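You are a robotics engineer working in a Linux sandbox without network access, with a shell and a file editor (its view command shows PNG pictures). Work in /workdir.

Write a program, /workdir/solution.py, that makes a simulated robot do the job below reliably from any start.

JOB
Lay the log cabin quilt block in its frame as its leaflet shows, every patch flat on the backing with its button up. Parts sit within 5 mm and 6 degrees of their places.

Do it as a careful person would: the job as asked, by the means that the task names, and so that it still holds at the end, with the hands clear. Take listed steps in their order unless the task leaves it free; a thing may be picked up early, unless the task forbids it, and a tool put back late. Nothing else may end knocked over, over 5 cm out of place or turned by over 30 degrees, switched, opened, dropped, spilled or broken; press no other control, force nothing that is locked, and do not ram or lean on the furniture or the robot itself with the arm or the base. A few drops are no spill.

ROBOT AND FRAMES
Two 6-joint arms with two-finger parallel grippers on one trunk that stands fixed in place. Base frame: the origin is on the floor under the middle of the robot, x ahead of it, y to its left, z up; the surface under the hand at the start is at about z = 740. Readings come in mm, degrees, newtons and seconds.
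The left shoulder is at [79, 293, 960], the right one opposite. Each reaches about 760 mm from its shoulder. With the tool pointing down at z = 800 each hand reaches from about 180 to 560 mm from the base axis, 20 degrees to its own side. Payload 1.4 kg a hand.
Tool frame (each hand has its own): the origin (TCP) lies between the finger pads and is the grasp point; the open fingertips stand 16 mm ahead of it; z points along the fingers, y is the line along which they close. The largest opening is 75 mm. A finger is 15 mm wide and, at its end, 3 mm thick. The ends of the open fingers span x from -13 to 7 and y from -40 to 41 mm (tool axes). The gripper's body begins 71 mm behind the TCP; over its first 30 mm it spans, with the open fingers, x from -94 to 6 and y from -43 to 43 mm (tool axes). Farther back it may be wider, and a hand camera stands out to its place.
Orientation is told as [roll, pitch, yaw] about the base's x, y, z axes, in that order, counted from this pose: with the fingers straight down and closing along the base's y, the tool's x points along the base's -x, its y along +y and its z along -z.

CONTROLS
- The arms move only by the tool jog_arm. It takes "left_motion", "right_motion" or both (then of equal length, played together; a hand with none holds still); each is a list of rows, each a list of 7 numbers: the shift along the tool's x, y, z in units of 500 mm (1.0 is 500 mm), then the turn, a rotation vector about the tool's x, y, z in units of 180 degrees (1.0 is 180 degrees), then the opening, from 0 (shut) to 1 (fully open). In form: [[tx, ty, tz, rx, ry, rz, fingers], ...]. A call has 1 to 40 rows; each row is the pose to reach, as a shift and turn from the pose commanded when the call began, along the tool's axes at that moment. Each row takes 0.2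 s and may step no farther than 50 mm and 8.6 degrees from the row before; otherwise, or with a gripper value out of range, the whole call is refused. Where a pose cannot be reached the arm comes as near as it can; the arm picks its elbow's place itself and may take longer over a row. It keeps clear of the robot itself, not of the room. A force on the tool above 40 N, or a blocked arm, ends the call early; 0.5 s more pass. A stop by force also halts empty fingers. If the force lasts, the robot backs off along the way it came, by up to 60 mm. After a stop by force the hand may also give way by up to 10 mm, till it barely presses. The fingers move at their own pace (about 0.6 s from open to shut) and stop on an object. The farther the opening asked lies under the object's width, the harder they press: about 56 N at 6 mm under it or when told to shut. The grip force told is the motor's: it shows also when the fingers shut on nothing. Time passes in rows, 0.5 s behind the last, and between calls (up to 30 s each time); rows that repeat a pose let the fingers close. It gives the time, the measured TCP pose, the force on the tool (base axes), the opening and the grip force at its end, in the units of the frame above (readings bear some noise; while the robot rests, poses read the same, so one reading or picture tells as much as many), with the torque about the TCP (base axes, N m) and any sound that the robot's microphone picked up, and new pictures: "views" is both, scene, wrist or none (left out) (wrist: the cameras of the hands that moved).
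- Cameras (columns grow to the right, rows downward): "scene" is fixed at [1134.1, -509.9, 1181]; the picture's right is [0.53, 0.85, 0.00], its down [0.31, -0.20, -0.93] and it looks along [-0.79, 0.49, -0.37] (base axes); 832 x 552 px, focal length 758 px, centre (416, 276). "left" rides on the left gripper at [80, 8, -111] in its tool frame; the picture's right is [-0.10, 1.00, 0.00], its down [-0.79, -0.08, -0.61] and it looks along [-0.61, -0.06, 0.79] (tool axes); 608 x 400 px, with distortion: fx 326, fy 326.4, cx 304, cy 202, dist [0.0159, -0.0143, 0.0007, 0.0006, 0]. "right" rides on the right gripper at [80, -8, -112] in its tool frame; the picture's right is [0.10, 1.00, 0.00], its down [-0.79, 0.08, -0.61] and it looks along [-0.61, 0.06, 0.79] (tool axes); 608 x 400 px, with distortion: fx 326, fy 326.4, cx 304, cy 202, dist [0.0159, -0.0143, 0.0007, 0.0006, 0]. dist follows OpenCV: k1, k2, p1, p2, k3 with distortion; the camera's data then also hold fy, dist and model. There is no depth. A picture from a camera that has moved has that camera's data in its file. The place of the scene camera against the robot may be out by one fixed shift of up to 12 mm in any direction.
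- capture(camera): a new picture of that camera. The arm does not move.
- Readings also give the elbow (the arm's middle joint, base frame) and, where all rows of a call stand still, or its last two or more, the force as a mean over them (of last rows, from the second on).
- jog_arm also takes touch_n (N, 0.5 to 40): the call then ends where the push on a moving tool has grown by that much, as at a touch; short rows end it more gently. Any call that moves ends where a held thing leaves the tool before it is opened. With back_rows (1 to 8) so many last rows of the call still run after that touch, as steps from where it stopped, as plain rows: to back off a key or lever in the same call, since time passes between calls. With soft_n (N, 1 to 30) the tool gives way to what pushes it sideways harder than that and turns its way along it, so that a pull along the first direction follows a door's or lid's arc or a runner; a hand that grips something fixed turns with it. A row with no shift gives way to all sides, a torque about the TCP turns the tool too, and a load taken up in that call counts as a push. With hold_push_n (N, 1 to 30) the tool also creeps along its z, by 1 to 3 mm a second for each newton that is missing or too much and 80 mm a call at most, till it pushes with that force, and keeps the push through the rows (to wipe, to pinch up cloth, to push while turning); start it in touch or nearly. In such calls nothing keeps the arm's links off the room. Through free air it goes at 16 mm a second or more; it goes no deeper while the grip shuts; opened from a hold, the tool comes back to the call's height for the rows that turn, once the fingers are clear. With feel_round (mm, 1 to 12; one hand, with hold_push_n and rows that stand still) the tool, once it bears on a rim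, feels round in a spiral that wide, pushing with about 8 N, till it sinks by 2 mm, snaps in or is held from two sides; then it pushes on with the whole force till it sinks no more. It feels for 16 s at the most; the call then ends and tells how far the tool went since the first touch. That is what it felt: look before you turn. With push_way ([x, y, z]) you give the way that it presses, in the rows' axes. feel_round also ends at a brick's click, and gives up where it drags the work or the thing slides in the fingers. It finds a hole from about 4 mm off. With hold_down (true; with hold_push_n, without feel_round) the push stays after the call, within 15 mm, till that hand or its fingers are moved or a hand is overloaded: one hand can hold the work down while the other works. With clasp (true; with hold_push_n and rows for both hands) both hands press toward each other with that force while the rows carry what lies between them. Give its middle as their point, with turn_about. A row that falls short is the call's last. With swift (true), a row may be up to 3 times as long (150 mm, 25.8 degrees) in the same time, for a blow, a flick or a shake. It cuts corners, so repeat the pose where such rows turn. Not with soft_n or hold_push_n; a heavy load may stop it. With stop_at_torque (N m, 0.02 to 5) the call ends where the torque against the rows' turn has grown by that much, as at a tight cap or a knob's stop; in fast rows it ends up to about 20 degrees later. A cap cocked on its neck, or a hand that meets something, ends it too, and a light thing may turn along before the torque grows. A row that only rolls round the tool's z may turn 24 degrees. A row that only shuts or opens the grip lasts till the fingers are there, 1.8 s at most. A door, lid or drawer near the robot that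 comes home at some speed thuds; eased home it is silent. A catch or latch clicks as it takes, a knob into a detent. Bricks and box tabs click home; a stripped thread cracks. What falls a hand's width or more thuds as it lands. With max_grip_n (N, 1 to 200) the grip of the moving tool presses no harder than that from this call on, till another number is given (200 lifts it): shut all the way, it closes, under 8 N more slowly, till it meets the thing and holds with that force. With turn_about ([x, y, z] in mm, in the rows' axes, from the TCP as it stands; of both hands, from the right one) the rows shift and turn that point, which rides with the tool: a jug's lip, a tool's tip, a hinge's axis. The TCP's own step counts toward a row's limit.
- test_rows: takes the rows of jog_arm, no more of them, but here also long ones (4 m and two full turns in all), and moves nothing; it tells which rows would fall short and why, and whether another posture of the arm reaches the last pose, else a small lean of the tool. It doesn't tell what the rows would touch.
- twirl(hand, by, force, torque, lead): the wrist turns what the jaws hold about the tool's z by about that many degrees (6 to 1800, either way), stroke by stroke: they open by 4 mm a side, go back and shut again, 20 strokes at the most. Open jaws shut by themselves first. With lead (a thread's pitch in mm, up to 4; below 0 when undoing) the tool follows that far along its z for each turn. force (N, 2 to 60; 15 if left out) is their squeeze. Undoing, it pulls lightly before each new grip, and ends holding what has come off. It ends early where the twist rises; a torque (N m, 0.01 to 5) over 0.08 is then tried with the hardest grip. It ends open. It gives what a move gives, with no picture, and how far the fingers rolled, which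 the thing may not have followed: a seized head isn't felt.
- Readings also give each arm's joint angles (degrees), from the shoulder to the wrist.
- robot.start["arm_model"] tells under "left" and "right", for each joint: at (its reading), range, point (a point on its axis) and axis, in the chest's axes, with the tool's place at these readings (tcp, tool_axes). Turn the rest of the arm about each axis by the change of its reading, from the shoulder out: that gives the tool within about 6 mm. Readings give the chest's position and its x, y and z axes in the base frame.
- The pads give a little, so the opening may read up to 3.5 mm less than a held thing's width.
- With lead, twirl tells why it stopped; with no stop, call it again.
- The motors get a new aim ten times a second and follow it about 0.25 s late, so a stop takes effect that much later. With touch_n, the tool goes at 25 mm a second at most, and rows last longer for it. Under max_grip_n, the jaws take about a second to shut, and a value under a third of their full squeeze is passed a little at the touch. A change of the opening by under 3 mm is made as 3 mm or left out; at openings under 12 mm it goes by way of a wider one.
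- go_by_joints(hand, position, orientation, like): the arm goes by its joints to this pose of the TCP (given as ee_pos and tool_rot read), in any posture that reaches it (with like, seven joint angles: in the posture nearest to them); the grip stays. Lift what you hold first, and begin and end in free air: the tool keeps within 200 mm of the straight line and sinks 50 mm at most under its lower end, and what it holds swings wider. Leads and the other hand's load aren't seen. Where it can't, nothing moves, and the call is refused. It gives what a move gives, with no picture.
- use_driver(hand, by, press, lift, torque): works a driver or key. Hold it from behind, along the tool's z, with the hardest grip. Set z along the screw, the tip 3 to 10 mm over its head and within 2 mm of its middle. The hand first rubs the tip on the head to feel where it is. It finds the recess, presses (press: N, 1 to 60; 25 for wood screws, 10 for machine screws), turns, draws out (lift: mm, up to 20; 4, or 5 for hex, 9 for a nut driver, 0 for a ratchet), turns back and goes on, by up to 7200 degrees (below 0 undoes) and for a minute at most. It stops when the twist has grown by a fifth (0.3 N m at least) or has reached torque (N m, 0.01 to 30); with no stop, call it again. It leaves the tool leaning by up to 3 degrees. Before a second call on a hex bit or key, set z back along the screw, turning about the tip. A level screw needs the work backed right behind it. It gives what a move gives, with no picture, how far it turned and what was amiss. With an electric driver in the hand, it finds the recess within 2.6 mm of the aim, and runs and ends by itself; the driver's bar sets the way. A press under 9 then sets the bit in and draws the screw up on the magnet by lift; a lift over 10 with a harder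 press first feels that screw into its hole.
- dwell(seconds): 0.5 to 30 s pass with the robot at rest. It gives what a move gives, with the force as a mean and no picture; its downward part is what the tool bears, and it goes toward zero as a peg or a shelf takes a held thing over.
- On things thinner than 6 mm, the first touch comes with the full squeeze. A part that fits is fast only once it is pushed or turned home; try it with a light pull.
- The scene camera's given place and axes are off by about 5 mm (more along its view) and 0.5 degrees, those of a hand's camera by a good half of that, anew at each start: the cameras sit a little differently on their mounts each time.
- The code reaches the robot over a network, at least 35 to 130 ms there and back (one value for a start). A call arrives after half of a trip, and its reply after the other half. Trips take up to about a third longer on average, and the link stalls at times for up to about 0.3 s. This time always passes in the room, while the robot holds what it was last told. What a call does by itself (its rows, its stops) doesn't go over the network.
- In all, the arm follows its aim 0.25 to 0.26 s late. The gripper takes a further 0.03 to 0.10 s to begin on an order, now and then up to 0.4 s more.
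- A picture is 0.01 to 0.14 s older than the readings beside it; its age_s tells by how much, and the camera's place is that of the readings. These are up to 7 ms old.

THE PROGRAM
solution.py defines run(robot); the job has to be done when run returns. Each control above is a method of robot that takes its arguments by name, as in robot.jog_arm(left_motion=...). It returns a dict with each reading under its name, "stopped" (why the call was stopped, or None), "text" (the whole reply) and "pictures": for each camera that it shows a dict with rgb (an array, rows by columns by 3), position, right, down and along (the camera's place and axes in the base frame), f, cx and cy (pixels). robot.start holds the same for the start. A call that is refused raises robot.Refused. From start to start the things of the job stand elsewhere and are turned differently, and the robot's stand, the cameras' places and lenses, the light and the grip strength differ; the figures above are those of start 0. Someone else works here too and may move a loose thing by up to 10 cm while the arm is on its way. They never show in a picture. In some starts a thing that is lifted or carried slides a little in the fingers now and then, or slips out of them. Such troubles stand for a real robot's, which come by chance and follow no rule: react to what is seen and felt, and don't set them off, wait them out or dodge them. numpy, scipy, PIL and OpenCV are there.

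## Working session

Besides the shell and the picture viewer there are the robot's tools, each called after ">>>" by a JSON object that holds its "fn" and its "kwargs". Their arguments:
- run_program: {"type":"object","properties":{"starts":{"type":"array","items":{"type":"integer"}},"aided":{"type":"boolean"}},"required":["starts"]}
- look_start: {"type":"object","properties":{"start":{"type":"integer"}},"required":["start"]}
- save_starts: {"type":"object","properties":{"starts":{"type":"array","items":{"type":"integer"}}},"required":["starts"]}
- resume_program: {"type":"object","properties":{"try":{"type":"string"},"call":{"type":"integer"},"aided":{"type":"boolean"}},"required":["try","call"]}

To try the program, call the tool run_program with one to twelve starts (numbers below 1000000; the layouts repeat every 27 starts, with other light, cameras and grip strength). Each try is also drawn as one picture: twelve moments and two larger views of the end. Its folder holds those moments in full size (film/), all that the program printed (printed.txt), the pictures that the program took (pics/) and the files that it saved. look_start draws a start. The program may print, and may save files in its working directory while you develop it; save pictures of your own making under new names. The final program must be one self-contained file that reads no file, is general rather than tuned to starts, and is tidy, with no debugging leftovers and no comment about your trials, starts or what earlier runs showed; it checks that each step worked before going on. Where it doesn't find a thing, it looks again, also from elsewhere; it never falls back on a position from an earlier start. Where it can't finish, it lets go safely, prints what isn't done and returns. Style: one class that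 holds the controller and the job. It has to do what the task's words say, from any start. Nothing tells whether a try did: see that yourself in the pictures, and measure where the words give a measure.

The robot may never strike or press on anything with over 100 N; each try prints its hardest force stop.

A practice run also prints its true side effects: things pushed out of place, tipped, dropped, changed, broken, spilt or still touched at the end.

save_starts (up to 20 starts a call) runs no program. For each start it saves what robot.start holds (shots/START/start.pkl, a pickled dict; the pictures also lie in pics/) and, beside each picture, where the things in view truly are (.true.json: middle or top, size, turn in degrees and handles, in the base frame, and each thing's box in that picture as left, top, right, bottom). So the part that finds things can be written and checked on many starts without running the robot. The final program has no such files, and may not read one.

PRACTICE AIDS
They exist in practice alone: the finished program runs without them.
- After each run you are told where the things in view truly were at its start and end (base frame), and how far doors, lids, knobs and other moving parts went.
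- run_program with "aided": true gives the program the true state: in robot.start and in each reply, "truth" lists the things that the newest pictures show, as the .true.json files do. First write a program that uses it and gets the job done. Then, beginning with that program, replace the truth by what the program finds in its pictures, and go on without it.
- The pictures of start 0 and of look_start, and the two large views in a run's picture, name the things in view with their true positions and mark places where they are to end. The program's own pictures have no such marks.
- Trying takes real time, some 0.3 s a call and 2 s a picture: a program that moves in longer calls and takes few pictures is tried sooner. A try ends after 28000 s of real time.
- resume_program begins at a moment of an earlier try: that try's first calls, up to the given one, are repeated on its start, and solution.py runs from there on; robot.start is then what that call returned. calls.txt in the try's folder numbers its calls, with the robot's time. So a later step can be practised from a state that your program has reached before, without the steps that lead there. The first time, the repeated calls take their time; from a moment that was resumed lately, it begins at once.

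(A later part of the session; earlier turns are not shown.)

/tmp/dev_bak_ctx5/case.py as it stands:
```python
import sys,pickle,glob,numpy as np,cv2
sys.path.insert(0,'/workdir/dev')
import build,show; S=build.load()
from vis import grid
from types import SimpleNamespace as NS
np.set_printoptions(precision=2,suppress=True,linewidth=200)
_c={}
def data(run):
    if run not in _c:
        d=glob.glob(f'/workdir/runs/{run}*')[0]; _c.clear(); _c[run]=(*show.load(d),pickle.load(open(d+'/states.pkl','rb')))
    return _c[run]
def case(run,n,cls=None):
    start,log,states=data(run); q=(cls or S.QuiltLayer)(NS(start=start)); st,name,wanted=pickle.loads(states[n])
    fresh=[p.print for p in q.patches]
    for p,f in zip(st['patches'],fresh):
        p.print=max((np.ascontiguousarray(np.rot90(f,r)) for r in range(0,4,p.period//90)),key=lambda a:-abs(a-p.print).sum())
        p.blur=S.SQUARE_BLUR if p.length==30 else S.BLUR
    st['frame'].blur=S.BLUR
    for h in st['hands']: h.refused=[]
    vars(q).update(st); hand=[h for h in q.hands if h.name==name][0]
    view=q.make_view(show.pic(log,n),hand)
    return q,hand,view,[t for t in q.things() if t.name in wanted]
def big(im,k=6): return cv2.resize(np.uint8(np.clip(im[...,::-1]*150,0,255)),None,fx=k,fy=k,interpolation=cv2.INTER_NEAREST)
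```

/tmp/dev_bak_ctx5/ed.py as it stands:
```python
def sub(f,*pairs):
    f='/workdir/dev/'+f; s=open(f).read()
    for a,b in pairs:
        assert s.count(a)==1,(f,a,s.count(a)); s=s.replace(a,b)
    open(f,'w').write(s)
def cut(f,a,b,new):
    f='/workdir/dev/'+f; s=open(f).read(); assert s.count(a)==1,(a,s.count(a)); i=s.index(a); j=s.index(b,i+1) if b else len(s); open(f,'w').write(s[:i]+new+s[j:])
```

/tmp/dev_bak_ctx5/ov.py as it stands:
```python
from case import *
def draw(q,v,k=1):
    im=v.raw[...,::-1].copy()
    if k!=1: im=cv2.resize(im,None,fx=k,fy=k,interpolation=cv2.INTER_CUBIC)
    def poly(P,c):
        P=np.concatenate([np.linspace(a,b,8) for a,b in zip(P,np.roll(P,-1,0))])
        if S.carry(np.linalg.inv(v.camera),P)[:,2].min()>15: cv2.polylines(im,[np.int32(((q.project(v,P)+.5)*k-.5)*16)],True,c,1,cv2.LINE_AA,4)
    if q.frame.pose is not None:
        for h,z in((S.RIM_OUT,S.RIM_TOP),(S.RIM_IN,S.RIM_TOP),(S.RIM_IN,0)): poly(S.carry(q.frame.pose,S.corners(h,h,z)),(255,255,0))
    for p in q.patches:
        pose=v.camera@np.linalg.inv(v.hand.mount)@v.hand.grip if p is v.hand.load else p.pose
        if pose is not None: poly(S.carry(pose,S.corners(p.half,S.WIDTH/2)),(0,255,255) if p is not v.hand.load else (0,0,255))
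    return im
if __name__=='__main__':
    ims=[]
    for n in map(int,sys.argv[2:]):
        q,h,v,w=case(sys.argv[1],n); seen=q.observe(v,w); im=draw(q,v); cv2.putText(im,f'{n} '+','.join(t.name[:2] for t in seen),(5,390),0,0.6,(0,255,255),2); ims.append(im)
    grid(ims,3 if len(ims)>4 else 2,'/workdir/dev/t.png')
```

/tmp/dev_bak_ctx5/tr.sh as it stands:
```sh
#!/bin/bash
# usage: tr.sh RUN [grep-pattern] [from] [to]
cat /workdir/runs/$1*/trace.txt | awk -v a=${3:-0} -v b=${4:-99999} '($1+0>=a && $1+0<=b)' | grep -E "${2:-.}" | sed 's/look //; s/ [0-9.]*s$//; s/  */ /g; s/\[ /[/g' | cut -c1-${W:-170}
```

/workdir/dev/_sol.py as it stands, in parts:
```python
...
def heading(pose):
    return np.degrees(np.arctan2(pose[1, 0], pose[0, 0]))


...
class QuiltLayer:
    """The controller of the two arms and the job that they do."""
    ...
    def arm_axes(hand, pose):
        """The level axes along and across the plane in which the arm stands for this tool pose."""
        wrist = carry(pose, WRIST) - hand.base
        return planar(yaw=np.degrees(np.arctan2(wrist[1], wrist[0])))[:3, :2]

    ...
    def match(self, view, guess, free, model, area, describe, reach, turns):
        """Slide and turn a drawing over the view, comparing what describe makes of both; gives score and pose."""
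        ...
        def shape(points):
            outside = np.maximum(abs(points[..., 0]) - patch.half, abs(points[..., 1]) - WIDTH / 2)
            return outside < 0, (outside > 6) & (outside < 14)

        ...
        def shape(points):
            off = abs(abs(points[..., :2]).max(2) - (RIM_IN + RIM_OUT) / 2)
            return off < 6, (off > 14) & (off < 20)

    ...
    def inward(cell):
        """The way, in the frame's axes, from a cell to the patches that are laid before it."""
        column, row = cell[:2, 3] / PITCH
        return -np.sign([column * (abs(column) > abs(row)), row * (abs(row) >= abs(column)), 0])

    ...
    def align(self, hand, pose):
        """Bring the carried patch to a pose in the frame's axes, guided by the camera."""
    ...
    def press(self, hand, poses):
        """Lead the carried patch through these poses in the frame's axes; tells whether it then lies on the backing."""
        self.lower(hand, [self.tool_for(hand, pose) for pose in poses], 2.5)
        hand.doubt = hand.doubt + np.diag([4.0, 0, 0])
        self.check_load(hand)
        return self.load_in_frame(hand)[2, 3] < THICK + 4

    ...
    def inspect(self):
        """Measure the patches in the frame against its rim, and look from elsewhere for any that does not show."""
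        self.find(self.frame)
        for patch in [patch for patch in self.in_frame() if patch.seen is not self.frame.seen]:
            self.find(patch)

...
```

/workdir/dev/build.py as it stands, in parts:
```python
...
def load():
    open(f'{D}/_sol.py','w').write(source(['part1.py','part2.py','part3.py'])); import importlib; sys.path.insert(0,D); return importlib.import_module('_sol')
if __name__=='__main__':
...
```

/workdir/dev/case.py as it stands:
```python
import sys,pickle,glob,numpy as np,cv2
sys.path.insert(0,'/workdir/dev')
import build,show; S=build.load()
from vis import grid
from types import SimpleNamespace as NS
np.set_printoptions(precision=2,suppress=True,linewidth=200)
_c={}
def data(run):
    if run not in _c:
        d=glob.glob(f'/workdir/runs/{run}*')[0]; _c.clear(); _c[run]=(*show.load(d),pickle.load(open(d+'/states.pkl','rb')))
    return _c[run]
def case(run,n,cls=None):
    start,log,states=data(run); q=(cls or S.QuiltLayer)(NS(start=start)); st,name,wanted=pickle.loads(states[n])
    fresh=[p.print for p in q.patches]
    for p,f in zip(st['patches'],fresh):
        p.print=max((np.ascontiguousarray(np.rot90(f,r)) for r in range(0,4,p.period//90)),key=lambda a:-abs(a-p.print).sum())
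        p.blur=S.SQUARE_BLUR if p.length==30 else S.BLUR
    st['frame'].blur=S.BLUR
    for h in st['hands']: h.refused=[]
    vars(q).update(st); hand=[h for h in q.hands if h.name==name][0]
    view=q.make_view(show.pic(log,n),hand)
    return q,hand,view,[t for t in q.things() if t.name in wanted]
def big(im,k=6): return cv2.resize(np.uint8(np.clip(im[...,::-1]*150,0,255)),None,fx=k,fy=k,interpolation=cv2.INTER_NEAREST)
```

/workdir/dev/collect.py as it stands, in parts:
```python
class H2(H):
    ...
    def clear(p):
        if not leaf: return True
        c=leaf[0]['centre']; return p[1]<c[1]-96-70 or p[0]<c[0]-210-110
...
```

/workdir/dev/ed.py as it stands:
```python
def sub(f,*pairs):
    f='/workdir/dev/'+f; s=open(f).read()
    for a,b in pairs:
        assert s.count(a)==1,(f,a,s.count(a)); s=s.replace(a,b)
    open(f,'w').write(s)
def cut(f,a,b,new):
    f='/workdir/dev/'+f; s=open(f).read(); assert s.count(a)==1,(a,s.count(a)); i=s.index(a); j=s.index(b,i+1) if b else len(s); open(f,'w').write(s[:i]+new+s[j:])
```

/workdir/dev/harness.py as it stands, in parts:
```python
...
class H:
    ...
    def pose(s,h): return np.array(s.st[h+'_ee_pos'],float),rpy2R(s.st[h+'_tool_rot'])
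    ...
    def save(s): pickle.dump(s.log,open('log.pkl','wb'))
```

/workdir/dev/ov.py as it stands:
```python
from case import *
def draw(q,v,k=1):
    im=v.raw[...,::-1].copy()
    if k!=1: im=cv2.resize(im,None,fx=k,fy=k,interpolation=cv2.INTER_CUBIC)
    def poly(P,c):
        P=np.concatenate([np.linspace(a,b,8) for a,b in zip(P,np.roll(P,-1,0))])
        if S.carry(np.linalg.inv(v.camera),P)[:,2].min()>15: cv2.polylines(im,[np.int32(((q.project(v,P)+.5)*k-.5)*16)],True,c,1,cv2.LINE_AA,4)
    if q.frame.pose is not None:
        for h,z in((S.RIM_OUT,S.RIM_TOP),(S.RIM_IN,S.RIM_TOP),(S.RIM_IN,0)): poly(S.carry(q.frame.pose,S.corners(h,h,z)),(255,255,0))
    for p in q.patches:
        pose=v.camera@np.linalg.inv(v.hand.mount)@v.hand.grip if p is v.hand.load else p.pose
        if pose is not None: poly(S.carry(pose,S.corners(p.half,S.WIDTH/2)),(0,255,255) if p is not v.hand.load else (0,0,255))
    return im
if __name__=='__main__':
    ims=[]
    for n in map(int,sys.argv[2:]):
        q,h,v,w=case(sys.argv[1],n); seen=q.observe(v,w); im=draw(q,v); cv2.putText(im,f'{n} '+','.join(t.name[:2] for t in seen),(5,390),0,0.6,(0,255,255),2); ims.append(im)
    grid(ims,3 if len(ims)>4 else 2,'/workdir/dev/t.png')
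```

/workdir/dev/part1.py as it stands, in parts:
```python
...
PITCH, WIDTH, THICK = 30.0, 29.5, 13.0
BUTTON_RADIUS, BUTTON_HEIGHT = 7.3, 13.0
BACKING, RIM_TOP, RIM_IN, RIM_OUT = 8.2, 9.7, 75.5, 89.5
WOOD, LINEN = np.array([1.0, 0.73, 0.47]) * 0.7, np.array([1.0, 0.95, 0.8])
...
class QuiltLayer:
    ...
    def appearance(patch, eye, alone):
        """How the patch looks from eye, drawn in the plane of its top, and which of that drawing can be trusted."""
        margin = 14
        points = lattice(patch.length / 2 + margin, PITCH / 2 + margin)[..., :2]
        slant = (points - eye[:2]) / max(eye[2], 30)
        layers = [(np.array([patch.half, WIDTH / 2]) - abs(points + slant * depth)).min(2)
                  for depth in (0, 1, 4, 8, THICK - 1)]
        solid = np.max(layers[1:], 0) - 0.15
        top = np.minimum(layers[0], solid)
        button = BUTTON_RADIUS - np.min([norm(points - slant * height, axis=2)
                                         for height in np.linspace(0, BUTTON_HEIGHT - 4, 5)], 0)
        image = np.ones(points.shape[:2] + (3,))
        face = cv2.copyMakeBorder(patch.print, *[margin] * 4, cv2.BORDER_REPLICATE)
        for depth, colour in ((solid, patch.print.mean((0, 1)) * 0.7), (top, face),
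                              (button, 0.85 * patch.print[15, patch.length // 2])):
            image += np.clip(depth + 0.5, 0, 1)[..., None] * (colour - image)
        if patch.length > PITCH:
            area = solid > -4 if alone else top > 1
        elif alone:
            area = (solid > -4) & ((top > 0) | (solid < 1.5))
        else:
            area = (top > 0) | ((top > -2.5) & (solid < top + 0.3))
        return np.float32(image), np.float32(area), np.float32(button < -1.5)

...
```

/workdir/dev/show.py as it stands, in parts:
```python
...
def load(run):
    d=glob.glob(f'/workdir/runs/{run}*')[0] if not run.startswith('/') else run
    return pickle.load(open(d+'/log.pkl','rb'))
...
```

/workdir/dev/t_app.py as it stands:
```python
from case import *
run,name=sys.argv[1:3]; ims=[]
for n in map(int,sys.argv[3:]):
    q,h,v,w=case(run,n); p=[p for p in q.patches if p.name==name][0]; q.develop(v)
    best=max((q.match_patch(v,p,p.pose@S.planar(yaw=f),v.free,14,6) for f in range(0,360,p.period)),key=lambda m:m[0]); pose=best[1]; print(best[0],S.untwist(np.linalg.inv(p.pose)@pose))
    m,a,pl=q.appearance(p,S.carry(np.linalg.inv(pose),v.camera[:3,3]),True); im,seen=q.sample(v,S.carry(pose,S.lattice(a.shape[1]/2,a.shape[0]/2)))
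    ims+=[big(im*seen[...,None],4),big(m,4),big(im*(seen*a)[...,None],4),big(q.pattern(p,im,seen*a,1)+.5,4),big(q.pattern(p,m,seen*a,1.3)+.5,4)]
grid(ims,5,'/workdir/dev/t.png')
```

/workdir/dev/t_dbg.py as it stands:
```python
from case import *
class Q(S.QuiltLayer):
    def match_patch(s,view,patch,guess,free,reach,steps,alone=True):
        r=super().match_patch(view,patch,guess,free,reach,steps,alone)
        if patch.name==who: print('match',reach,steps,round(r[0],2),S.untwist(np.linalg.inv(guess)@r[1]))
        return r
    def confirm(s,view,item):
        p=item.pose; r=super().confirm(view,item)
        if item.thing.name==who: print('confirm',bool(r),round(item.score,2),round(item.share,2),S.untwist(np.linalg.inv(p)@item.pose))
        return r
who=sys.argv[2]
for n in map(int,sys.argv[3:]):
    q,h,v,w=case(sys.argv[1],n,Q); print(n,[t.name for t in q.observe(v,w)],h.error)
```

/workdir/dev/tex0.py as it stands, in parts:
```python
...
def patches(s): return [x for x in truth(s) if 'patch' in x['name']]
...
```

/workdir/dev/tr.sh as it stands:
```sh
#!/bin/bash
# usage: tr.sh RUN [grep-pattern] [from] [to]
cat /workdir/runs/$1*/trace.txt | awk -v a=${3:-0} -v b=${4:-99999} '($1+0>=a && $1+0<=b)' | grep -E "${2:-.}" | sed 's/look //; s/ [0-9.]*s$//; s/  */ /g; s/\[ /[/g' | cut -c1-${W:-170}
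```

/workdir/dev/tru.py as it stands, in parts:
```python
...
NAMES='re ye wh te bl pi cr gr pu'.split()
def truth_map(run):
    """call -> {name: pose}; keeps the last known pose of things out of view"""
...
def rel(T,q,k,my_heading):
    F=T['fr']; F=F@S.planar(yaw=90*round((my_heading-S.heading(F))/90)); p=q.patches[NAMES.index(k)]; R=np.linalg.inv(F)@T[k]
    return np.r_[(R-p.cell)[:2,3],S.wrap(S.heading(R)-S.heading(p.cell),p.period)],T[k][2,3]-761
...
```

View /workdir/dev/t.png

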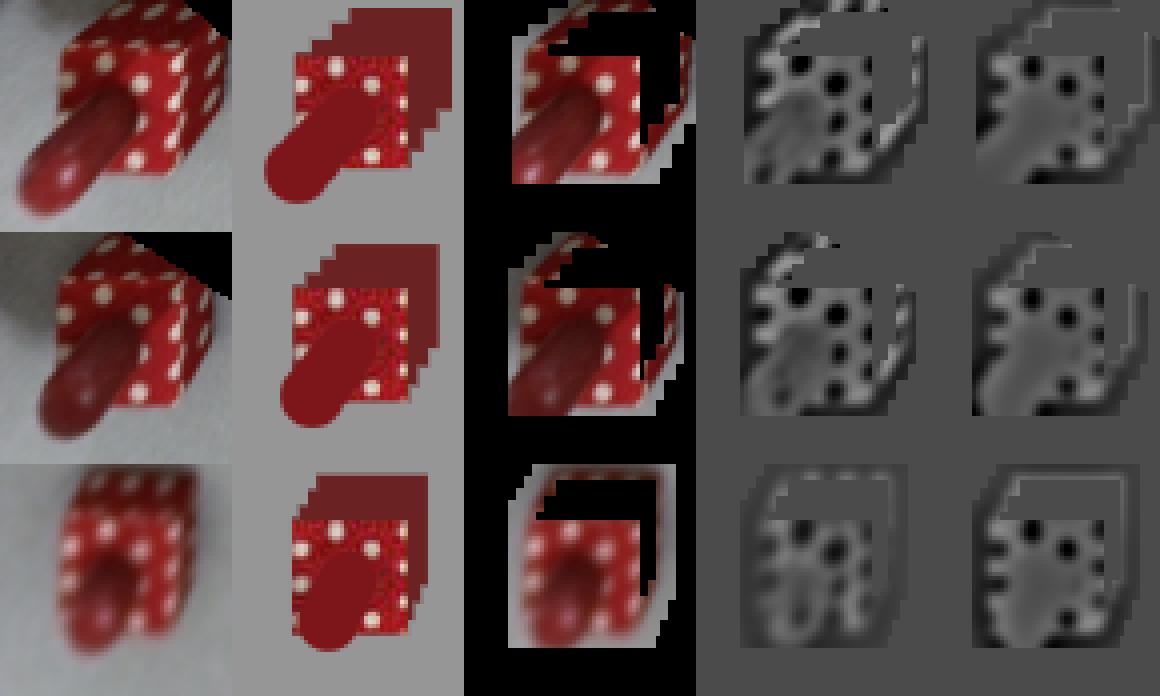

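```bash
cd /workdir/dev; python - <<'EOF'
from ed import *
cut('part1.py','        layers = [(np.array([patch.half','        image = np.ones(points','''        count = 3 + int(3 * min(norm(eye[:2]) / max(eye[2], 30), 3))
        layers = [np.minimum(*np.moveaxis((patch.half, WIDTH / 2) - abs(points + slant * depth), -1, 0))
                  for depth in (0, *np.linspace(1, THICK - 0.7, count))]
        solid = np.max(layers[1:], 0) - 0.15
        top = np.minimum(layers[0], solid)
        button = np.max([radius - norm(points - slant * height, axis=2) for height, radius in BUTTON], 0)
''')
sub('part1.py',("BUTTON_RADIUS, BUTTON_HEIGHT = 7.3, 13.0\n","# The button's radius at several heights.\nBUTTON = [(0, 7.3), (2.3, 7.3), (4.5, 7.3), (6.8, 7.3), (9, 7.3), (11, 6.5), (12.5, 5)]\n"))
EOF
grep -n "BUTTON_RADIUS\|BUTTON_HEIGHT" part*.py; python t_dbg.py 020_start11 red 83 85 89 93 97 101 | grep -v "^match" | head -40; python t_app.py 020_start11 red 83 89 85
```

```text
confirm True 0.73 0.91 [ 3.39 -4.1   1.97  0.12  0.16  3.45]
confirm True 0.71 0.91 [ 1.42 -1.77  0.09  0.04  0.02  0.18]
83 ['red'] [ 0.04  0.86 -1.87]
confirm False 0.52 1.0 [-2.54  5.34 -3.55 -0.2  -0.07 -0.01]
confirm False 0.58 1.0 [-1.31  2.99 -1.05 -0.08 -0.15 -0.22]
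85 [] [ 1.5   0.99 -2.04]
confirm False 0.64 0.83 [ 3.82 -5.61  3.08 -0.24  0.02  1.71]
confirm False 0.61 0.83 [ 1.48 -1.89  0.15  0.12 -0.    0.05]
confirm False 0.67 0.84 [  8.35 -11.41   7.96  -0.34  -0.02   1.7 ]
confirm False 0.62 0.83 [ 1.61 -2.09  0.27  0.22  0.04  0.05]
confirm False 0.6 0.83 [-0.25  0.05 -1.68 -0.09  0.06  1.67]
confirm False 0.61 0.83 [ 1.25 -1.56 -0.07 -0.02 -0.03  0.1 ]
confirm False 0.64 0.83 [ 4.61 -5.27  3.13 -0.23  0.02  0.07]
confirm False 0.61 0.83 [ 1.46 -1.83  0.11  0.12  0.01 -0.07]
89 [] [ 1.89  1.11 -2.09]
confirm False 0.05 0.93 [ 7.52 -8.2   3.74 -0.48 -0.15  6.82]
confirm False -0.17 0.93 [ 2.16 -3.56  0.18  0.33  0.    2.76]
confirm False -0.58 0.21 [ 2.8  -1.08  5.54 -0.14 -0.1  -0.  ]
confirm False -0.03 0.92 [ 1.46 -2.17 -0.66 -0.31 -0.06  6.53]
confirm False -0.17 0.93 [ 1.82 -2.99 -0.33  0.15 -0.07  3.03]
confirm False 0.23 1.0 [ 0.44 -1.43  0.52  0.2   0.02 -5.98]
confirm False 0.1 1.0 [ 0.8   1.79  0.12  0.64 -0.06  1.67]
93 [] [ 4.78  1.16 -2.39]
confirm False 0.03 0.76 [ 6.12 -6.65  3.2  -0.46 -0.31  6.19]
confirm False -0.05 0.76 [ 2.96 -3.55  0.46  0.1   0.09  2.38]
confirm False -0.53 0.3 [ 1.14  5.24  4.76  0.06 -0.13  3.32]
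confirm False -0.08 0.73 [ 0.79 -1.68 -1.06 -0.38 -0.07  6.15]
confirm False -0.09 0.75 [ 2.07 -2.76 -0.21  0.03 -0.1   2.84]
confirm False 0.25 0.94 [-0.1  -2.49  1.01  0.01  0.08 -4.74]
confirm False 0.14 0.9 [1.74 2.78 0.6  0.26 0.21 3.93]
97 [] [ 6.    1.29 -2.42]
confirm False -0.13 0.97 [ 5.8  -8.52  3.54 -0.6  -0.2   2.09]
confirm False -0.16 0.95 [ 3.79 -5.98  1.11 -0.04  0.33  1.39]
confirm False -0.9 0.19 [ 0.47  1.78  5.01  0.04 -0.1  -1.07]
confirm False -0.29 0.94 [ 2.68 -4.16 -0.34 -0.58  0.01  1.16]
confirm False -0.24 0.94 [ 3.23 -4.58  0.1  -0.04  0.06  0.78]
confirm False -0.06 0.96 [  6.54 -10.1    4.27  -0.68   0.04   1.2 ]
confirm False -0.34 0.96 [ 2.87 -4.61  0.02  0.25 -0.18  1.12]
101 [] [ 8.61  1.26 -2.4 ]
0.6756875969045703 [-1.67  9.67  0.    0.    0.    0.  ]
0.6949307387988471 [-3.67  3.33  0.    0.    0.    0.  ]
0.757190774526462 [0.33 2.67 0.   0.   0.   0.  ]
```

View /workdir/dev/t.png

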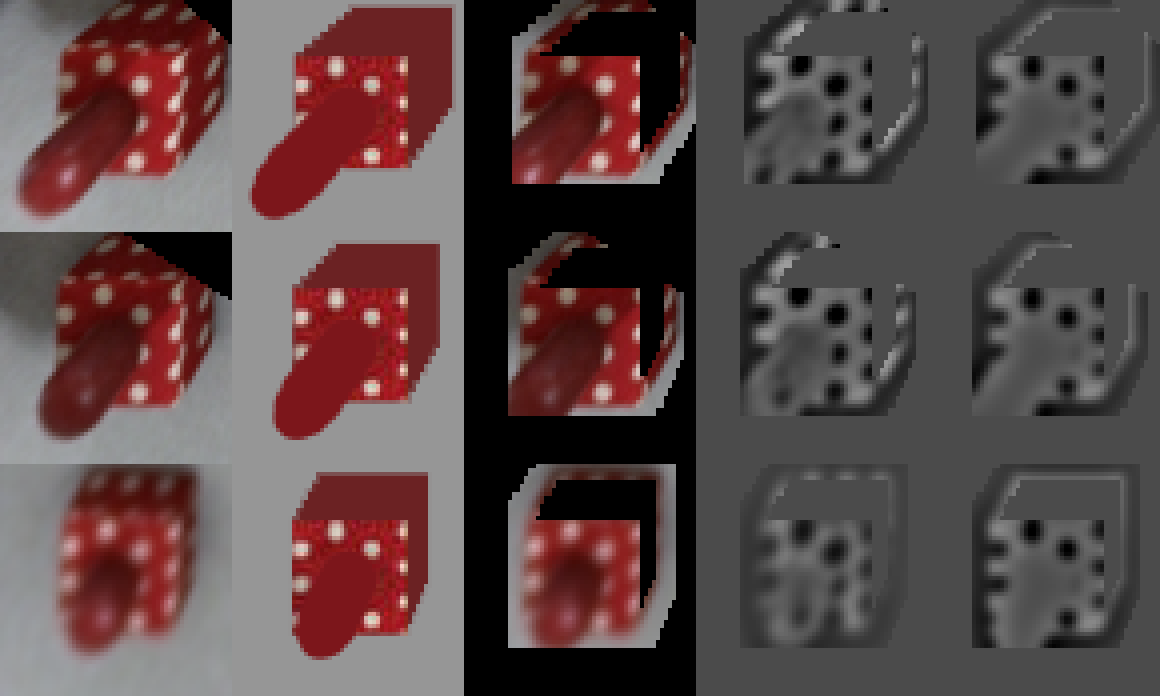

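```bash
cd /workdir/dev; python t_app.py 020_start11 red 93 97 91 95; cp t.png /tmp/a.png; python ov.py 020_start11 93 97; python -c "
import cv2,numpy as np
a=cv2.imread('/tmp/a.png');b=cv2.imread('t.png');a=cv2.resize(a,None,fx=.6,fy=.6);w=max(a.shape[1],b.shape[1]);f=lambda x:np.pad(x,((0,0),(0,w-x.shape[1]),(0,0)));cv2.imwrite('t.png',np.vstack([f(a),f(b[:200])]))"
```

```text
0.4640306163628539 [-7.67  5.67  0.    0.    0.    0.  ]
0.44637154631879267 [-7.67  6.33  0.    0.    0.   -0.  ]
0.7866925722951392 [ 3.67 -3.33  0.    0.    0.    0.  ]
0.7929527846690458 [-0.33 -1.67  0.    0.    0.    0.  ]
```

View /workdir/dev/t.png

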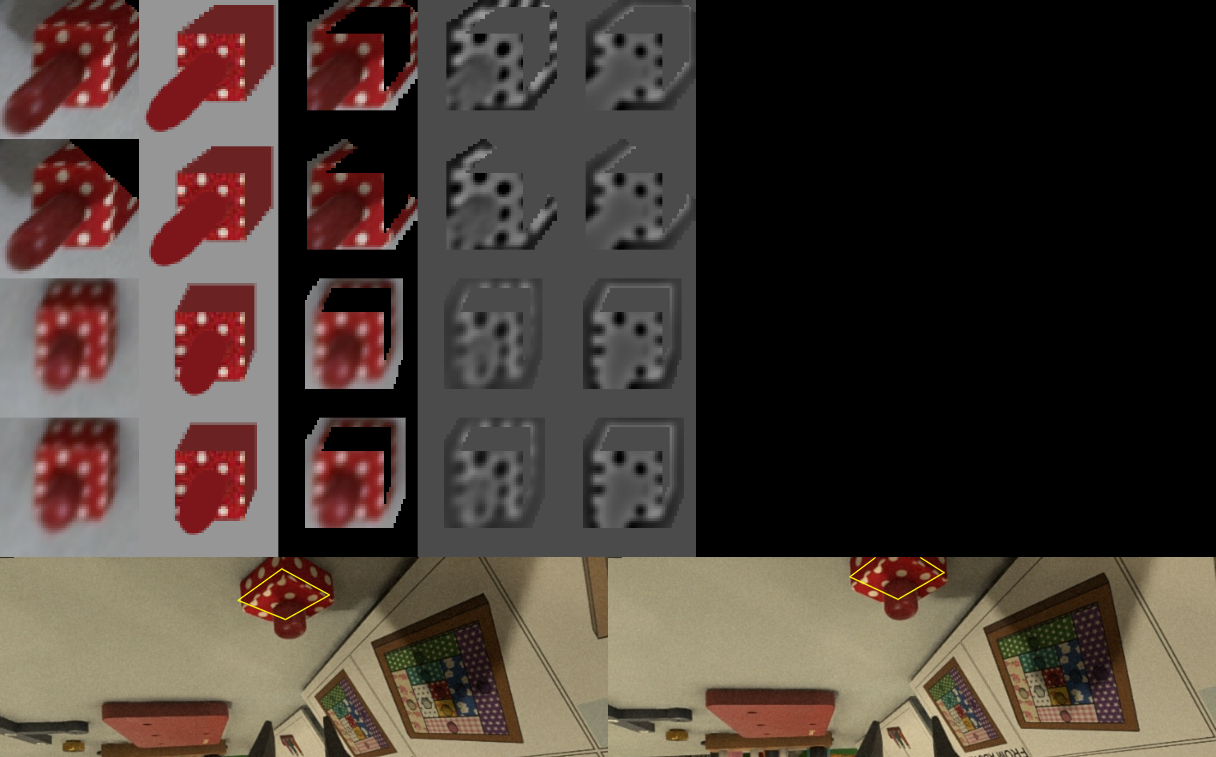

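```bash
cd /workdir/dev; cat > stat.py <<'EOF'
import sys,glob,re,collections as C
for run in sys.argv[1:]:
  held=C.Counter(); close=C.Counter(); bad=[]
  for d in sorted(glob.glob(f'/workdir/runs/{run}_start*')):
    cur=None
    for l in open(d+'/trace.txt'):
        m=re.match(r'(\d+) (LAY|ASIDE) (\w+)',l)
        if m: cur=m[3]
        m=re.match(r'(\d+) look (\w) \[(.*?)\] e\[(.*?)\] op(\S+) (\S*)',l)
        if not m or not cur: continue
        seen=m[6].split(',')
        if 'held' in l:
            ok=cur[:2] in seen; held[cur,ok]+=1
            if not ok: bad.append(f'{d.split("start")[1]}:{m[1]}{cur[:2]}H')
        elif float(m[5])<50 and float(m[3].split()[2])<803:
            w=re.search(r'(\w+)@|(frame)\[',l); w=w[1] or w[2]; ok=w[:2] in seen; close[w,ok]+=1
            if not ok: bad.append(f'{d.split("start")[1]}:{m[1]}{w[:2]}C')
  f=lambda c:' '.join(f'{k[:2]}{c[k,False]}/{c[k,False]+c[k,True]}' for k in sorted({k for k,_ in c}))
  print(run,'held',f(held)); print(run,'close',f(close)); print(*bad)
EOF
mv stat.py stats.py; python stats.py 019 020; cd ..; dev/tr.sh 020_start12 'LAY|PRESS|block|cell' 150 290 | cut -c1-150 | sed -E 's/ e\[[^]]*\] op[^ ]* [^ ]* held\[[^]]*\]//' | grep -A14 -B6 "PRESS 3" | tail -42
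```

```text
019 held bl0/20 cr0/30 gr0/24 pi0/24 pu0/32 re0/27 te0/23 wh0/26 ye0/22
019 close bl0/5 cr0/11 fr0/11 gr0/7 pi0/8 pu0/11 re1/8 te0/6 wh0/7 ye0/6
8:66reC
020 held bl0/50 cr2/62 gr0/51 pi0/61 pu0/63 re9/54 te0/56 wh2/56 ye0/56
020 close bl1/14 cr2/16 fr1/18 gr0/14 pi0/20 pu0/20 re1/16 te0/17 wh1/18 ye1/16
0:84reC 0:88reH 0:90reH 0:92reH 10:46crH 10:48crH 10:105reH 13:132whH 13:134whH 15:123reH 15:125reH 15:220whC 15:273blC 16:93reH 16:95reH 16:97reH 16:105yeC 16:195crC 18:26crC 18:86frC
153 block re[1.5 -1. 0.6] ye[1.3 -0.5 0.3] wh[1.1 -1.6 0. ] te[1.2 -1.9 -0. ] bl[-0.7 -1. 0.6]
153 LAY pink right tilt 0 yaw -100
163 r [366 -223 821] cell[-2.4 -3.8 41.9 6.5 -0.7 -0.7]
165 r [369 -217 798] cell[0.7 1.5 18.6 6.7 0.4 0.4]
165 PRESS 3
167 r [367 -220 780] cell[-0.3 -0.7 0.5 0.8 0.9 0.3]
171 block re[2. -2. 0.6] ye[0.6 -2. -0.2] wh[1.6 -2.1 0.4] te[1.3 -2.2 -0. ] bl[-0.9 -2.7 0.3] pi[-0.1 -1.8 0.7]
171 LAY cream right tilt 0 yaw -100
181 r [430 -262 823] cell[-1.3 0.2 43.6 -6.2 -0.6 -0.3]
183 r [435 -264 798] cell[3.4 -2.2 18.3 -6.4 -0.4 0. ]
183 PRESS 3
185 r [436 -263 789] cell[4. -2.2 9.6 -1.4 -0.5 -0.1]
185 PRESS 3
187 r [435 -263 789] cell[3.2 -2.1 9.7 -1.5 -0.6 0. ]
190 r [433 -262 796] cell[5.7 -0.6 16.6 -6.5 -0.2 1.1]
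192 r [430 -263 798] cell[2.7 -1.1 18.1 -6.7 -0. 0.2]
192 PRESS 3
194 r [428 -263 781] cell[1.5 -0.6 0.9 -0.8 -0.1 0.9]
198 block re[-3.7 -1.8 -0.5] ye[-3.4 -1.2 -0.9] wh[-4.6 -2.2 -0.7] te[-5.8 -2.4 -0.9] bl[-5.1 -2.5 -1.3] pi[-4.4 -1.3 -0.7] cr[-4.3 -1.7 -0.9]
216 block re[-3.8 -1.9 -0.4] ye[-4.1 -1.5 -1. ] wh[-4.6 -2.3 -0.8] te[-5.8 -2.4 -0.9] bl[-5.1 -2.6 -1.4] pi[-4.4 -1.3 -0.7] cr[-4.3 -1.8 -1. ]
216 LAY green right tilt 0 yaw -80
226 r [386 -338 821] cell[-5.8 7.2 41.7 -6.2 0.6 -0.3]
228 r [390 -350 797] cell[-2.4 -5.5 17.8 -6.7 -0.3 -0.8]
228 PRESS 3
230 r [390 -345 779] cell[-1.8 -2.5 -0.1 -0.5 0. -0.4]
234 block re[-3.9 0.4 0.4] ye[-4.2 0.6 -1.2] wh[-5. 0.3 -0.2] te[-6.2 0.4 -0.3] bl[-5.9 0.9 -0.7] pi[-4.6 0.2 -0.9] cr[-4.1 0.4 -0.5] gr[-3.8 -0.3 -0.
252 block re[-3.9 0.3 0.5] ye[-4.3 0.4 -0.8] wh[-4.8 0.2 -0.1] te[-6.2 0.3 -0.3] bl[-5.8 0.8 -0.7] pi[-4.6 0.2 -0.8] cr[-4.3 0.3 -0.3] gr[-3.7 -0.3 -0
252 LAY purple right tilt 5 yaw 80
262 r [303 -274 823] cell[-10.9 10.3 43.4 6.7 -1.4 0.4]
264 r [307 -284 798] cell[-7.8 0.1 18.3 6.9 -0.5 -0.2]
264 PRESS 3
266 r [312 -284 790] cell[-5.7 -0.2 10.2 2.4 -0.2 -0.1]
266 PRESS 3
268 r [314 -284 788] cell[-4.3 0.3 8.5 7.8 -0.2 -0.3]
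271 r [310 -284 798] cell[-9.4 -0.8 18.5 6.9 -0.8 0.5]
271 PRESS 3
273 r [315 -284 780] cell[-5.6 -0.5 0.5 1.6 -0.2 0.1]
277 block re[1.7 0.4 1. ] ye[1. 0.6 -0.3] wh[0.6 0.6 0.4] te[0.8 0.5 0.3] bl[0.5 0.3 -0. ] pi[1. 0.2 0.1] cr[0.5 0.4 -0.2] gr[0.5 0.1 0. ] pu[0. 0.5 0
```

```bash
cd /workdir/dev; cat tru.py; python - <<'EOF'
from case import *
s,log,st=data('020_start12'); n=sorted(st)[30]; print(log[n-1][2]['truth'][:2])
EOF
```

```text
from case import *
NAMES='re ye wh te bl pi cr gr pu'.split()
def truth_map(run):
    """call -> {name: pose}; keeps the last known pose of things out of view"""
    start,log,_=data(run); last={}; out={}
    def take(t):
        sq=[x for x in t if x['name']=='square patch']
        for x in t:
            P=S.planar(*x['centre'],x['yaw']) if 'centre' in x and 'yaw' in x else None
            if 'frame' in x['name'] and 'quilt' in x['name']: last['fr']=P
            elif 'patch' in x['name']:
                L=max(x['size'][:2]); c={30:['re','ye'],60:['wh','te'],90:['bl','pi'],120:['cr','gr'],150:['pu']}[int(round(L/30)*30)]
                same=[y for y in t if 'patch' in y['name'] and abs(max(y['size'][:2])-L)<5]
                if len(same)==len(c): k=c[[y is x for y in same].index(True)]
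                else: k=min(c,key=lambda k:np.linalg.norm(last[k][:2,3]-P[:2,3]) if k in last else 60)
                last[k]=P@S.planar(yaw=90)
    take(start['truth']); out[0]=dict(last)
    for n,(_,_,r) in enumerate(log,1):
        if r.get('pictures') and r.get('truth'): take(r['truth']); out[n]=dict(last)
    return out
def rel(T,q,k,my_heading):
    F=T['fr']; F=F@S.planar(yaw=90*round((my_heading-S.heading(F))/90)); p=q.patches[NAMES.index(k)]; R=np.linalg.inv(F)@T[k]
    return np.r_[(R-p.cell)[:2,3],S.wrap(S.heading(R)-S.heading(p.cell),p.period)],T[k][2,3]-761
if __name__=='__main__':
    np.set_printoptions(precision=1,suppress=True,linewidth=200)
    run=sys.argv[1]; TM=truth_map(run); start,log,states=data(run); lo,hi=map(int,sys.argv[2:4])
    for n in sorted(states):
        if lo<=n<=hi and n in TM:
            st,name,_=pickle.loads(states[n]); q=NS(**st); T=TM[n]
            if 'fr' not in T or q.frame.pose is None: continue
            s=[(k,*rel(T,q,k,S.heading(q.frame.pose))) for k in NAMES if k in T]
            s=[f'{k}{np.r_[v,z] if abs(z)>0.6 else v}' for k,v,z in s if np.linalg.norm(v[:2])<25]
            line=' '.join(s).replace('[ ','[').replace('  ',' ').replace('  ',' ')
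            if s and line!=globals().get('prev'): print(n,line)
            prev=line
[{'name': 'quilt block frame', 'centre': [372.0, -280.0, 749.0], 'size': [179.0, 179.0, 18.0], 'yaw': 3.0, 'tilt': 0, 'foot_top_z': [740.0, 758.0]}, {'name': 'square patch', 'centre': [372.0, -280.0, 761.0], 'size': [30.0, 30.0, 26.0], 'yaw': -177.0, 'tilt': 0, 'foot_top_z': [748.0, 774.0]}]
```

```bash
cd /workdir/dev; cat > t_push.py <<'EOF'
from tru import *
import re,os
np.set_printoptions(precision=1,suppress=True,linewidth=200)
rows=[]
for R in sys.argv[1:]:
  for d in sorted(glob.glob(f'/workdir/runs/{R}_start*')):
    run=os.path.basename(d); _c=__import__('case')._c; _c.clear(); _c[run]=(*show.load(d),pickle.load(open(d+'/states.pkl','rb')))
    TM=truth_map(run); states=data(run)[2]; cur=None; worst=0
    for l in open(d+'/trace.txt'):
        w=l.split()
        if len(w)<2 or not w[0].isdigit(): continue
        n=int(w[0])
        if w[1]=='LAY': cur=w[2]; P=[]
        elif w[1]=='PRESS': P.append(n)
        elif w[1]=='block' and cur and P:
            st,name,_=pickle.loads(states[P[0]]); q=NS(**st); h=[h for h in q.hands if h.name==name][0]; k=cur[:2]; p=q.patches[NAMES.index(k)]
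            inw=S.QuiltLayer.inward(p.cell)[:2]; H=S.heading(q.frame.pose); al=np.array([-inw[1],inw[0]])
            a,b,c=[rel(TM[m],q,k,H) for m in (P[0],P[0]+2,n)]
            rad=S.QuiltLayer.arm_axes(h,h.reading)[:2]; wd=q.frame.pose[:2,:2]@inw
            allw=max(np.linalg.norm(rel(TM[n],q,j,H)[0][:2]) for j in NAMES[:NAMES.index(k)+1])
            rows.append([NAMES.index(k),a[0][:2]@inw,b[0][:2]@inw,b[1],c[0][:2]@inw,c[0][:2]@al,*(wd@rad),allw,len(P),int(run.split('start')[1])]); cur=None
R=np.array(rows); np.save('/tmp/push.npy',R)
for i,k in enumerate(NAMES):
    r=R[R[:,0]==i]; print(k,len(r),'mean align,press,z,after,along',r[:,1:6].mean(0),'sd',r[:,1:6].std(0),'worst',np.sort(r[:,8])[-4:],'retries',(r[:,9]>1).sum())
print(R[(R[:,0]==5)|(R[:,0]==6)|(R[:,9]>1)])
EOF
python t_push.py 019 020
```

```text
re 16 mean align,press,z,after,along [0. 0. 0. 0. 0.] sd [0. 0. 0. 0. 0.] worst [2.2 2.2 2.8 2.8] retries 0
ye 16 mean align,press,z,after,along [-4.2 -1.9  0.  -1.6 -0.2] sd [1.4 1.  0.  1.  1.6] worst [2.9 3.3 3.6 4.1] retries 0
wh 16 mean align,press,z,after,along [-4.8 -2.4  0.2 -2.2 -0.5] sd [2.1 1.7 0.4 1.7 1.8] worst [4.5 4.9 5.4 5.9] retries 0
te 16 mean align,press,z,after,along [-5.2 -2.2  0.2 -1.9  1.3] sd [1.5 1.3 0.4 1.4 2. ] worst [4.9 5.4 5.5 6.2] retries 0
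bl 16 mean align,press,z,after,along [-6.  -1.1  0.3 -1.3 -0.9] sd [1.2 0.9 0.5 1.2 1.6] worst [4.9 5.4 5.5 5.9] retries 0
pi 16 mean align,press,z,after,along [-3.9  0.9  0.9  1.2 -0.8] sd [1.8 1.8 2.4 1.2 1.9] worst [5.3 5.5 5.8 6.1] retries 1
cr 16 mean align,press,z,after,along [-4.   0.6  1.9  2.1  1.8] sd [1.8 2.5 3.7 1.  1.6] worst [5.5 5.8 5.8 6.3] retries 3
gr 16 mean align,press,z,after,along [-4.2  0.4  0.6  0.4  2.4] sd [2.6 0.5 0.5 0.6 1.3] worst [4.6 4.6 5.6 5.7] retries 0
pu 16 mean align,press,z,after,along [-5.   0.1  0.8  0.4  0. ] sd [1.6 0.9 2.2 0.5 0.6] worst [1.7 1.8 1.9 2.3] retries 1
[[ 5.  -7.3  0.7  0.  -0.1  1.2  0.9 -0.4  4.5  1.   1. ]
 [ 6.  -6.2  1.7  0.   2.6  1.9 -0.5 -0.9  3.3  1.   1. ]
 [ 5.  -3.   2.7  0.   2.7 -5.2  0.7 -0.8  5.8  1.   5. ]
 [ 6.  -2.7  2.8  0.   2.8  0.6 -0.8  0.6  5.8  1.   5. ]
 [ 5.  -2.6  2.8  0.   2.4 -1.3 -0.1 -1.   5.5  1.   6. ]
 [ 6.  -3.   0.7  0.   1.4  1.3 -1.   0.1  5.5  1.   6. ]
 [ 5.  -6.3 -0.1  0.   0.  -2.2  0.8 -0.6  5.1  1.   7. ]
 [ 6.  -7.3  1.8  0.   1.7  2.9 -0.7 -0.7  3.5  1.   7. ]
 [ 5.  -5.3 -0.2  0.   0.8 -0.7  0.8 -0.6  3.3  1.   8. ]
 [ 6.  -3.   1.6  1.   1.6  1.7 -0.9  0.4  3.2  1.   8. ]
 [ 5.  -3.7  3.9  0.   3.5 -0.9  0.2 -1.   4.7  1.   0. ]
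 [ 6.  -1.7  0.5  0.   0.7 -1.  -1.  -0.1  4.8  1.   0. ]
 [ 5.  -4.   1.   0.   0.   3.  -0.7 -0.7  3.6  1.  10. ]
 [ 6.  -4.2  1.8  0.   2.8  4.  -0.6  0.8  4.9  1.  10. ]
 [ 5.  -2.1  1.9  1.   1.9 -1.  -0.2 -1.   2.4  1.  12. ]
 [ 6.  -3.8 -3.8 10.   4.2  0.9 -1.   0.   5.8  3.  12. ]
 [ 8.  -7.1 -3.1  9.   0.9  0.1  1.   0.   1.9  3.  12. ]
 [ 5.  -3.1  0.6  1.  -0.4 -1.7  1.  -0.3  4.8  1.  13. ]
 [ 6.  -6.9  3.   0.   2.   3.6 -0.4 -0.9  4.2  1.  13. ]
 [ 5.  -2.3  3.1  0.   3.1 -1.6  0.3 -1.   5.3  1.  14. ]
 [ 6.  -4.4  0.9  0.   0.9  3.2 -1.  -0.3  4.6  1.  14. ]
 [ 5.  -3.1 -0.2  1.  -0.2 -1.6 -0.2 -1.   2.6  1.  15. ]
 [ 6.  -2.3 -4.4  9.   2.5 -0.2 -1.  -0.1  4.1  3.  15. ]
 [ 5.  -1.   1.   1.   1.  -0.  -0.4 -0.9  2.8  1.  16. ]
 [ 6.  -1.8  1.3  0.   1.3 -0.  -1.   0.2  3.7  1.  16. ]
 [ 5.  -3.1 -0.1  0.   0.9 -1.2  1.  -0.1  4.   1.  17. ]
 [ 6.  -6.   0.9  0.   0.9  1.8 -0.4 -0.9  2.5  1.  17. ]
 [ 5.  -6.1 -0.1  1.   0.3  2.6 -0.5 -0.9  2.6  1.  18. ]
 [ 6.  -3.9  1.7  0.   1.7  1.1 -0.9  0.3  3.2  1.  18. ]
 [ 5.  -3.1 -4.  10.   2.3  0.   0.9 -0.4  6.1  2.   2. ]
 [ 6.  -5.  -4.8 10.   2.5  1.7 -0.5 -0.8  5.4  3.   2. ]
 [ 5.  -7.   1.   0.   1.  -2.   0.3 -0.9  3.4  1.   9. ]
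 [ 6.  -1.2  3.8  1.   3.8  5.  -0.8 -0.6  6.3  1.   9. ]]
```

```bash
cd /workdir/dev; cat > t_push2.py <<'EOF'
from tru import *
import re,os
np.set_printoptions(precision=1,suppress=True,linewidth=200)
rows=[]
for R in sys.argv[1:]:
  for d in sorted(glob.glob(f'/workdir/runs/{R}_start*')):
    run=os.path.basename(d); _c=__import__('case')._c; _c.clear(); _c[run]=(*show.load(d),pickle.load(open(d+'/states.pkl','rb')))
    TM=truth_map(run); states=data(run)[2]; cur=None; M={}
    for l in open(d+'/trace.txt'):
        w=l.split()
        if len(w)<2 or not w[0].isdigit(): continue
        n=int(w[0]); m=re.search(r'cell\[(.*?)\]',l)
        if m: M[n]=np.array(m[1].split(),float)
        if w[1]=='LAY': cur=w[2]; P=[]
        elif w[1]=='PRESS': P.append(n)
        elif w[1]=='block' and cur and P:
            st,name,_=pickle.loads(states[P[0]]); q=NS(**st); k=cur[:2]; p=q.patches[NAMES.index(k)]
            inw=S.QuiltLayer.inward(p.cell)[:2]; inw=inw if inw.any() else np.array([1,0]); H=S.heading(q.frame.pose); B=np.array([inw,[-inw[1],inw[0]]])
            a,b,c=[B@rel(TM[m],q,k,H)[0][:2] for m in (P[0],P[0]+2,n)]
            ins=B@np.array(re.search(k+r'\[(.*?)\]',l)[1].split(),float)[:2]
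            if len(P)==1 and P[0]+2 in M: rows.append([NAMES.index(k),*(B@M[P[0]][:2]-a),*(B@M[P[0]+2][:2]-b),*(ins-c),a[1],b[1]-a[1],c[1]-b[1],(B@M[P[0]][:2])[1]])
            cur=None
R=np.array(rows)
print('vision err align(in,al) press(in,al) inspect(in,al) | true along at align, change in press, change in letgo, measured along at align')
for i,k in enumerate(NAMES):
    r=R[R[:,0]==i,1:]; print(k,len(r),r.mean(0),r.std(0))
EOF
python t_push2.py 019 020
```

```text
vision err align(in,al) press(in,al) inspect(in,al) | true along at align, change in press, change in letgo, measured along at align
re 16 [ 0.5 -0.3  0.5 -0.5  1.  -0.5  0.2 -0.1 -0.1 -0.1] [0.9 0.9 0.8 0.9 0.6 0.8 1.  0.5 0.4 0.9]
ye 16 [-0.4  0.2 -0.6 -0.1  0.1  0.5 -0.1  0.1 -0.2  0.1] [0.8 1.1 1.  1.2 0.6 1.2 1.1 1.2 0.7 0.7]
wh 16 [ 0.2 -0.4  0.2 -0.4 -0.3 -0.3  0.3 -0.7 -0.1 -0.1] [1.1 1.  1.  1.  0.6 0.6 1.  1.1 0.9 0.9]
te 16 [ 0.2 -0.4  0.2 -0.3  0.1 -0.4  1.2 -0.   0.2  0.7] [0.9 1.4 1.  1.2 0.6 0.9 1.6 1.4 0.6 0.8]
bl 16 [-0.4  0.2 -0.4  0.2  0.1 -0.  -0.1 -0.3 -0.4  0.1] [0.6 0.6 1.1 0.7 0.5 0.4 1.3 1.6 1.2 1.1]
pi 15 [-0.3  0.1 -1.6  0.2 -0.5  0.3 -0.5 -0.3 -0.  -0.4] [1.1 0.9 2.  0.8 0.7 0.8 1.3 1.4 0.8 1.1]
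cr 13 [-0.2 -0.6 -2.8 -0.6 -0.1 -0.6  3.2 -1.1 -0.1  2.6] [0.4 0.8 0.9 0.8 0.6 0.9 1.3 1.7 1.  1.1]
gr 16 [-0.1 -0.4 -2.3 -0.6  0.2 -0.3  3.  -1.   0.4  2.6] [1.4 0.8 1.1 0.9 1.3 1.  1.3 1.5 0.7 1.1]
pu 15 [-0.6 -0.  -3.2 -0.1 -1.  -0.2  0.1  0.1 -0.1  0. ] [1.4 1.3 1.7 1.3 1.3 1.2 1.3 1.2 0.6 0.9]
```

```bash
cd /workdir/dev; cat > slips.py <<'EOF'
import sys,glob,re,numpy as np
for run in sys.argv[1:]:
  for d in sorted(glob.glob(f'/workdir/runs/{run}_start*')):
    prev=None; out=[]
    for l in open(d+'/trace.txt'):
        m=re.match(r'(\d+) (LAY|ASIDE) (\w+)',l)
        if m: cur=m[3]; prev=None
        m=re.match(r'(\d+) look .* op(\S+) .*held\[(.*?)\]',l)
        if m:
            g=np.array(m[3].split(),float)
            if (prev is not None and np.linalg.norm(g-prev)>2) or float(m[2])<11 or float(m[2])>14.5: out.append(f'{m[1]}{cur[:2]} op{m[2]} {np.round(g-prev,1) if prev is not None else ""}')
            prev=g
    if out: print(d[-11:],'; '.join(out)[:400])
EOF
python slips.py 018 019 020; python ov.py 020_start0 84 88 90 92; cp t.png /tmp/a.png; python ov.py 020_start10 46 105; cp t.png /tmp/b.png; python ov.py 020_start13 132 134;  python -c "
import cv2,numpy as np
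a=cv2.imread('/tmp/a.png');b=cv2.imread('/tmp/b.png');c=cv2.imread('t.png');cv2.imwrite('t.png',np.vstack([a[:260],a[400:660],b[:260],c[:260]]))"
```

```text
020_start13 112ye op12.8 [ 3.6 -0.9 -0.1]
```

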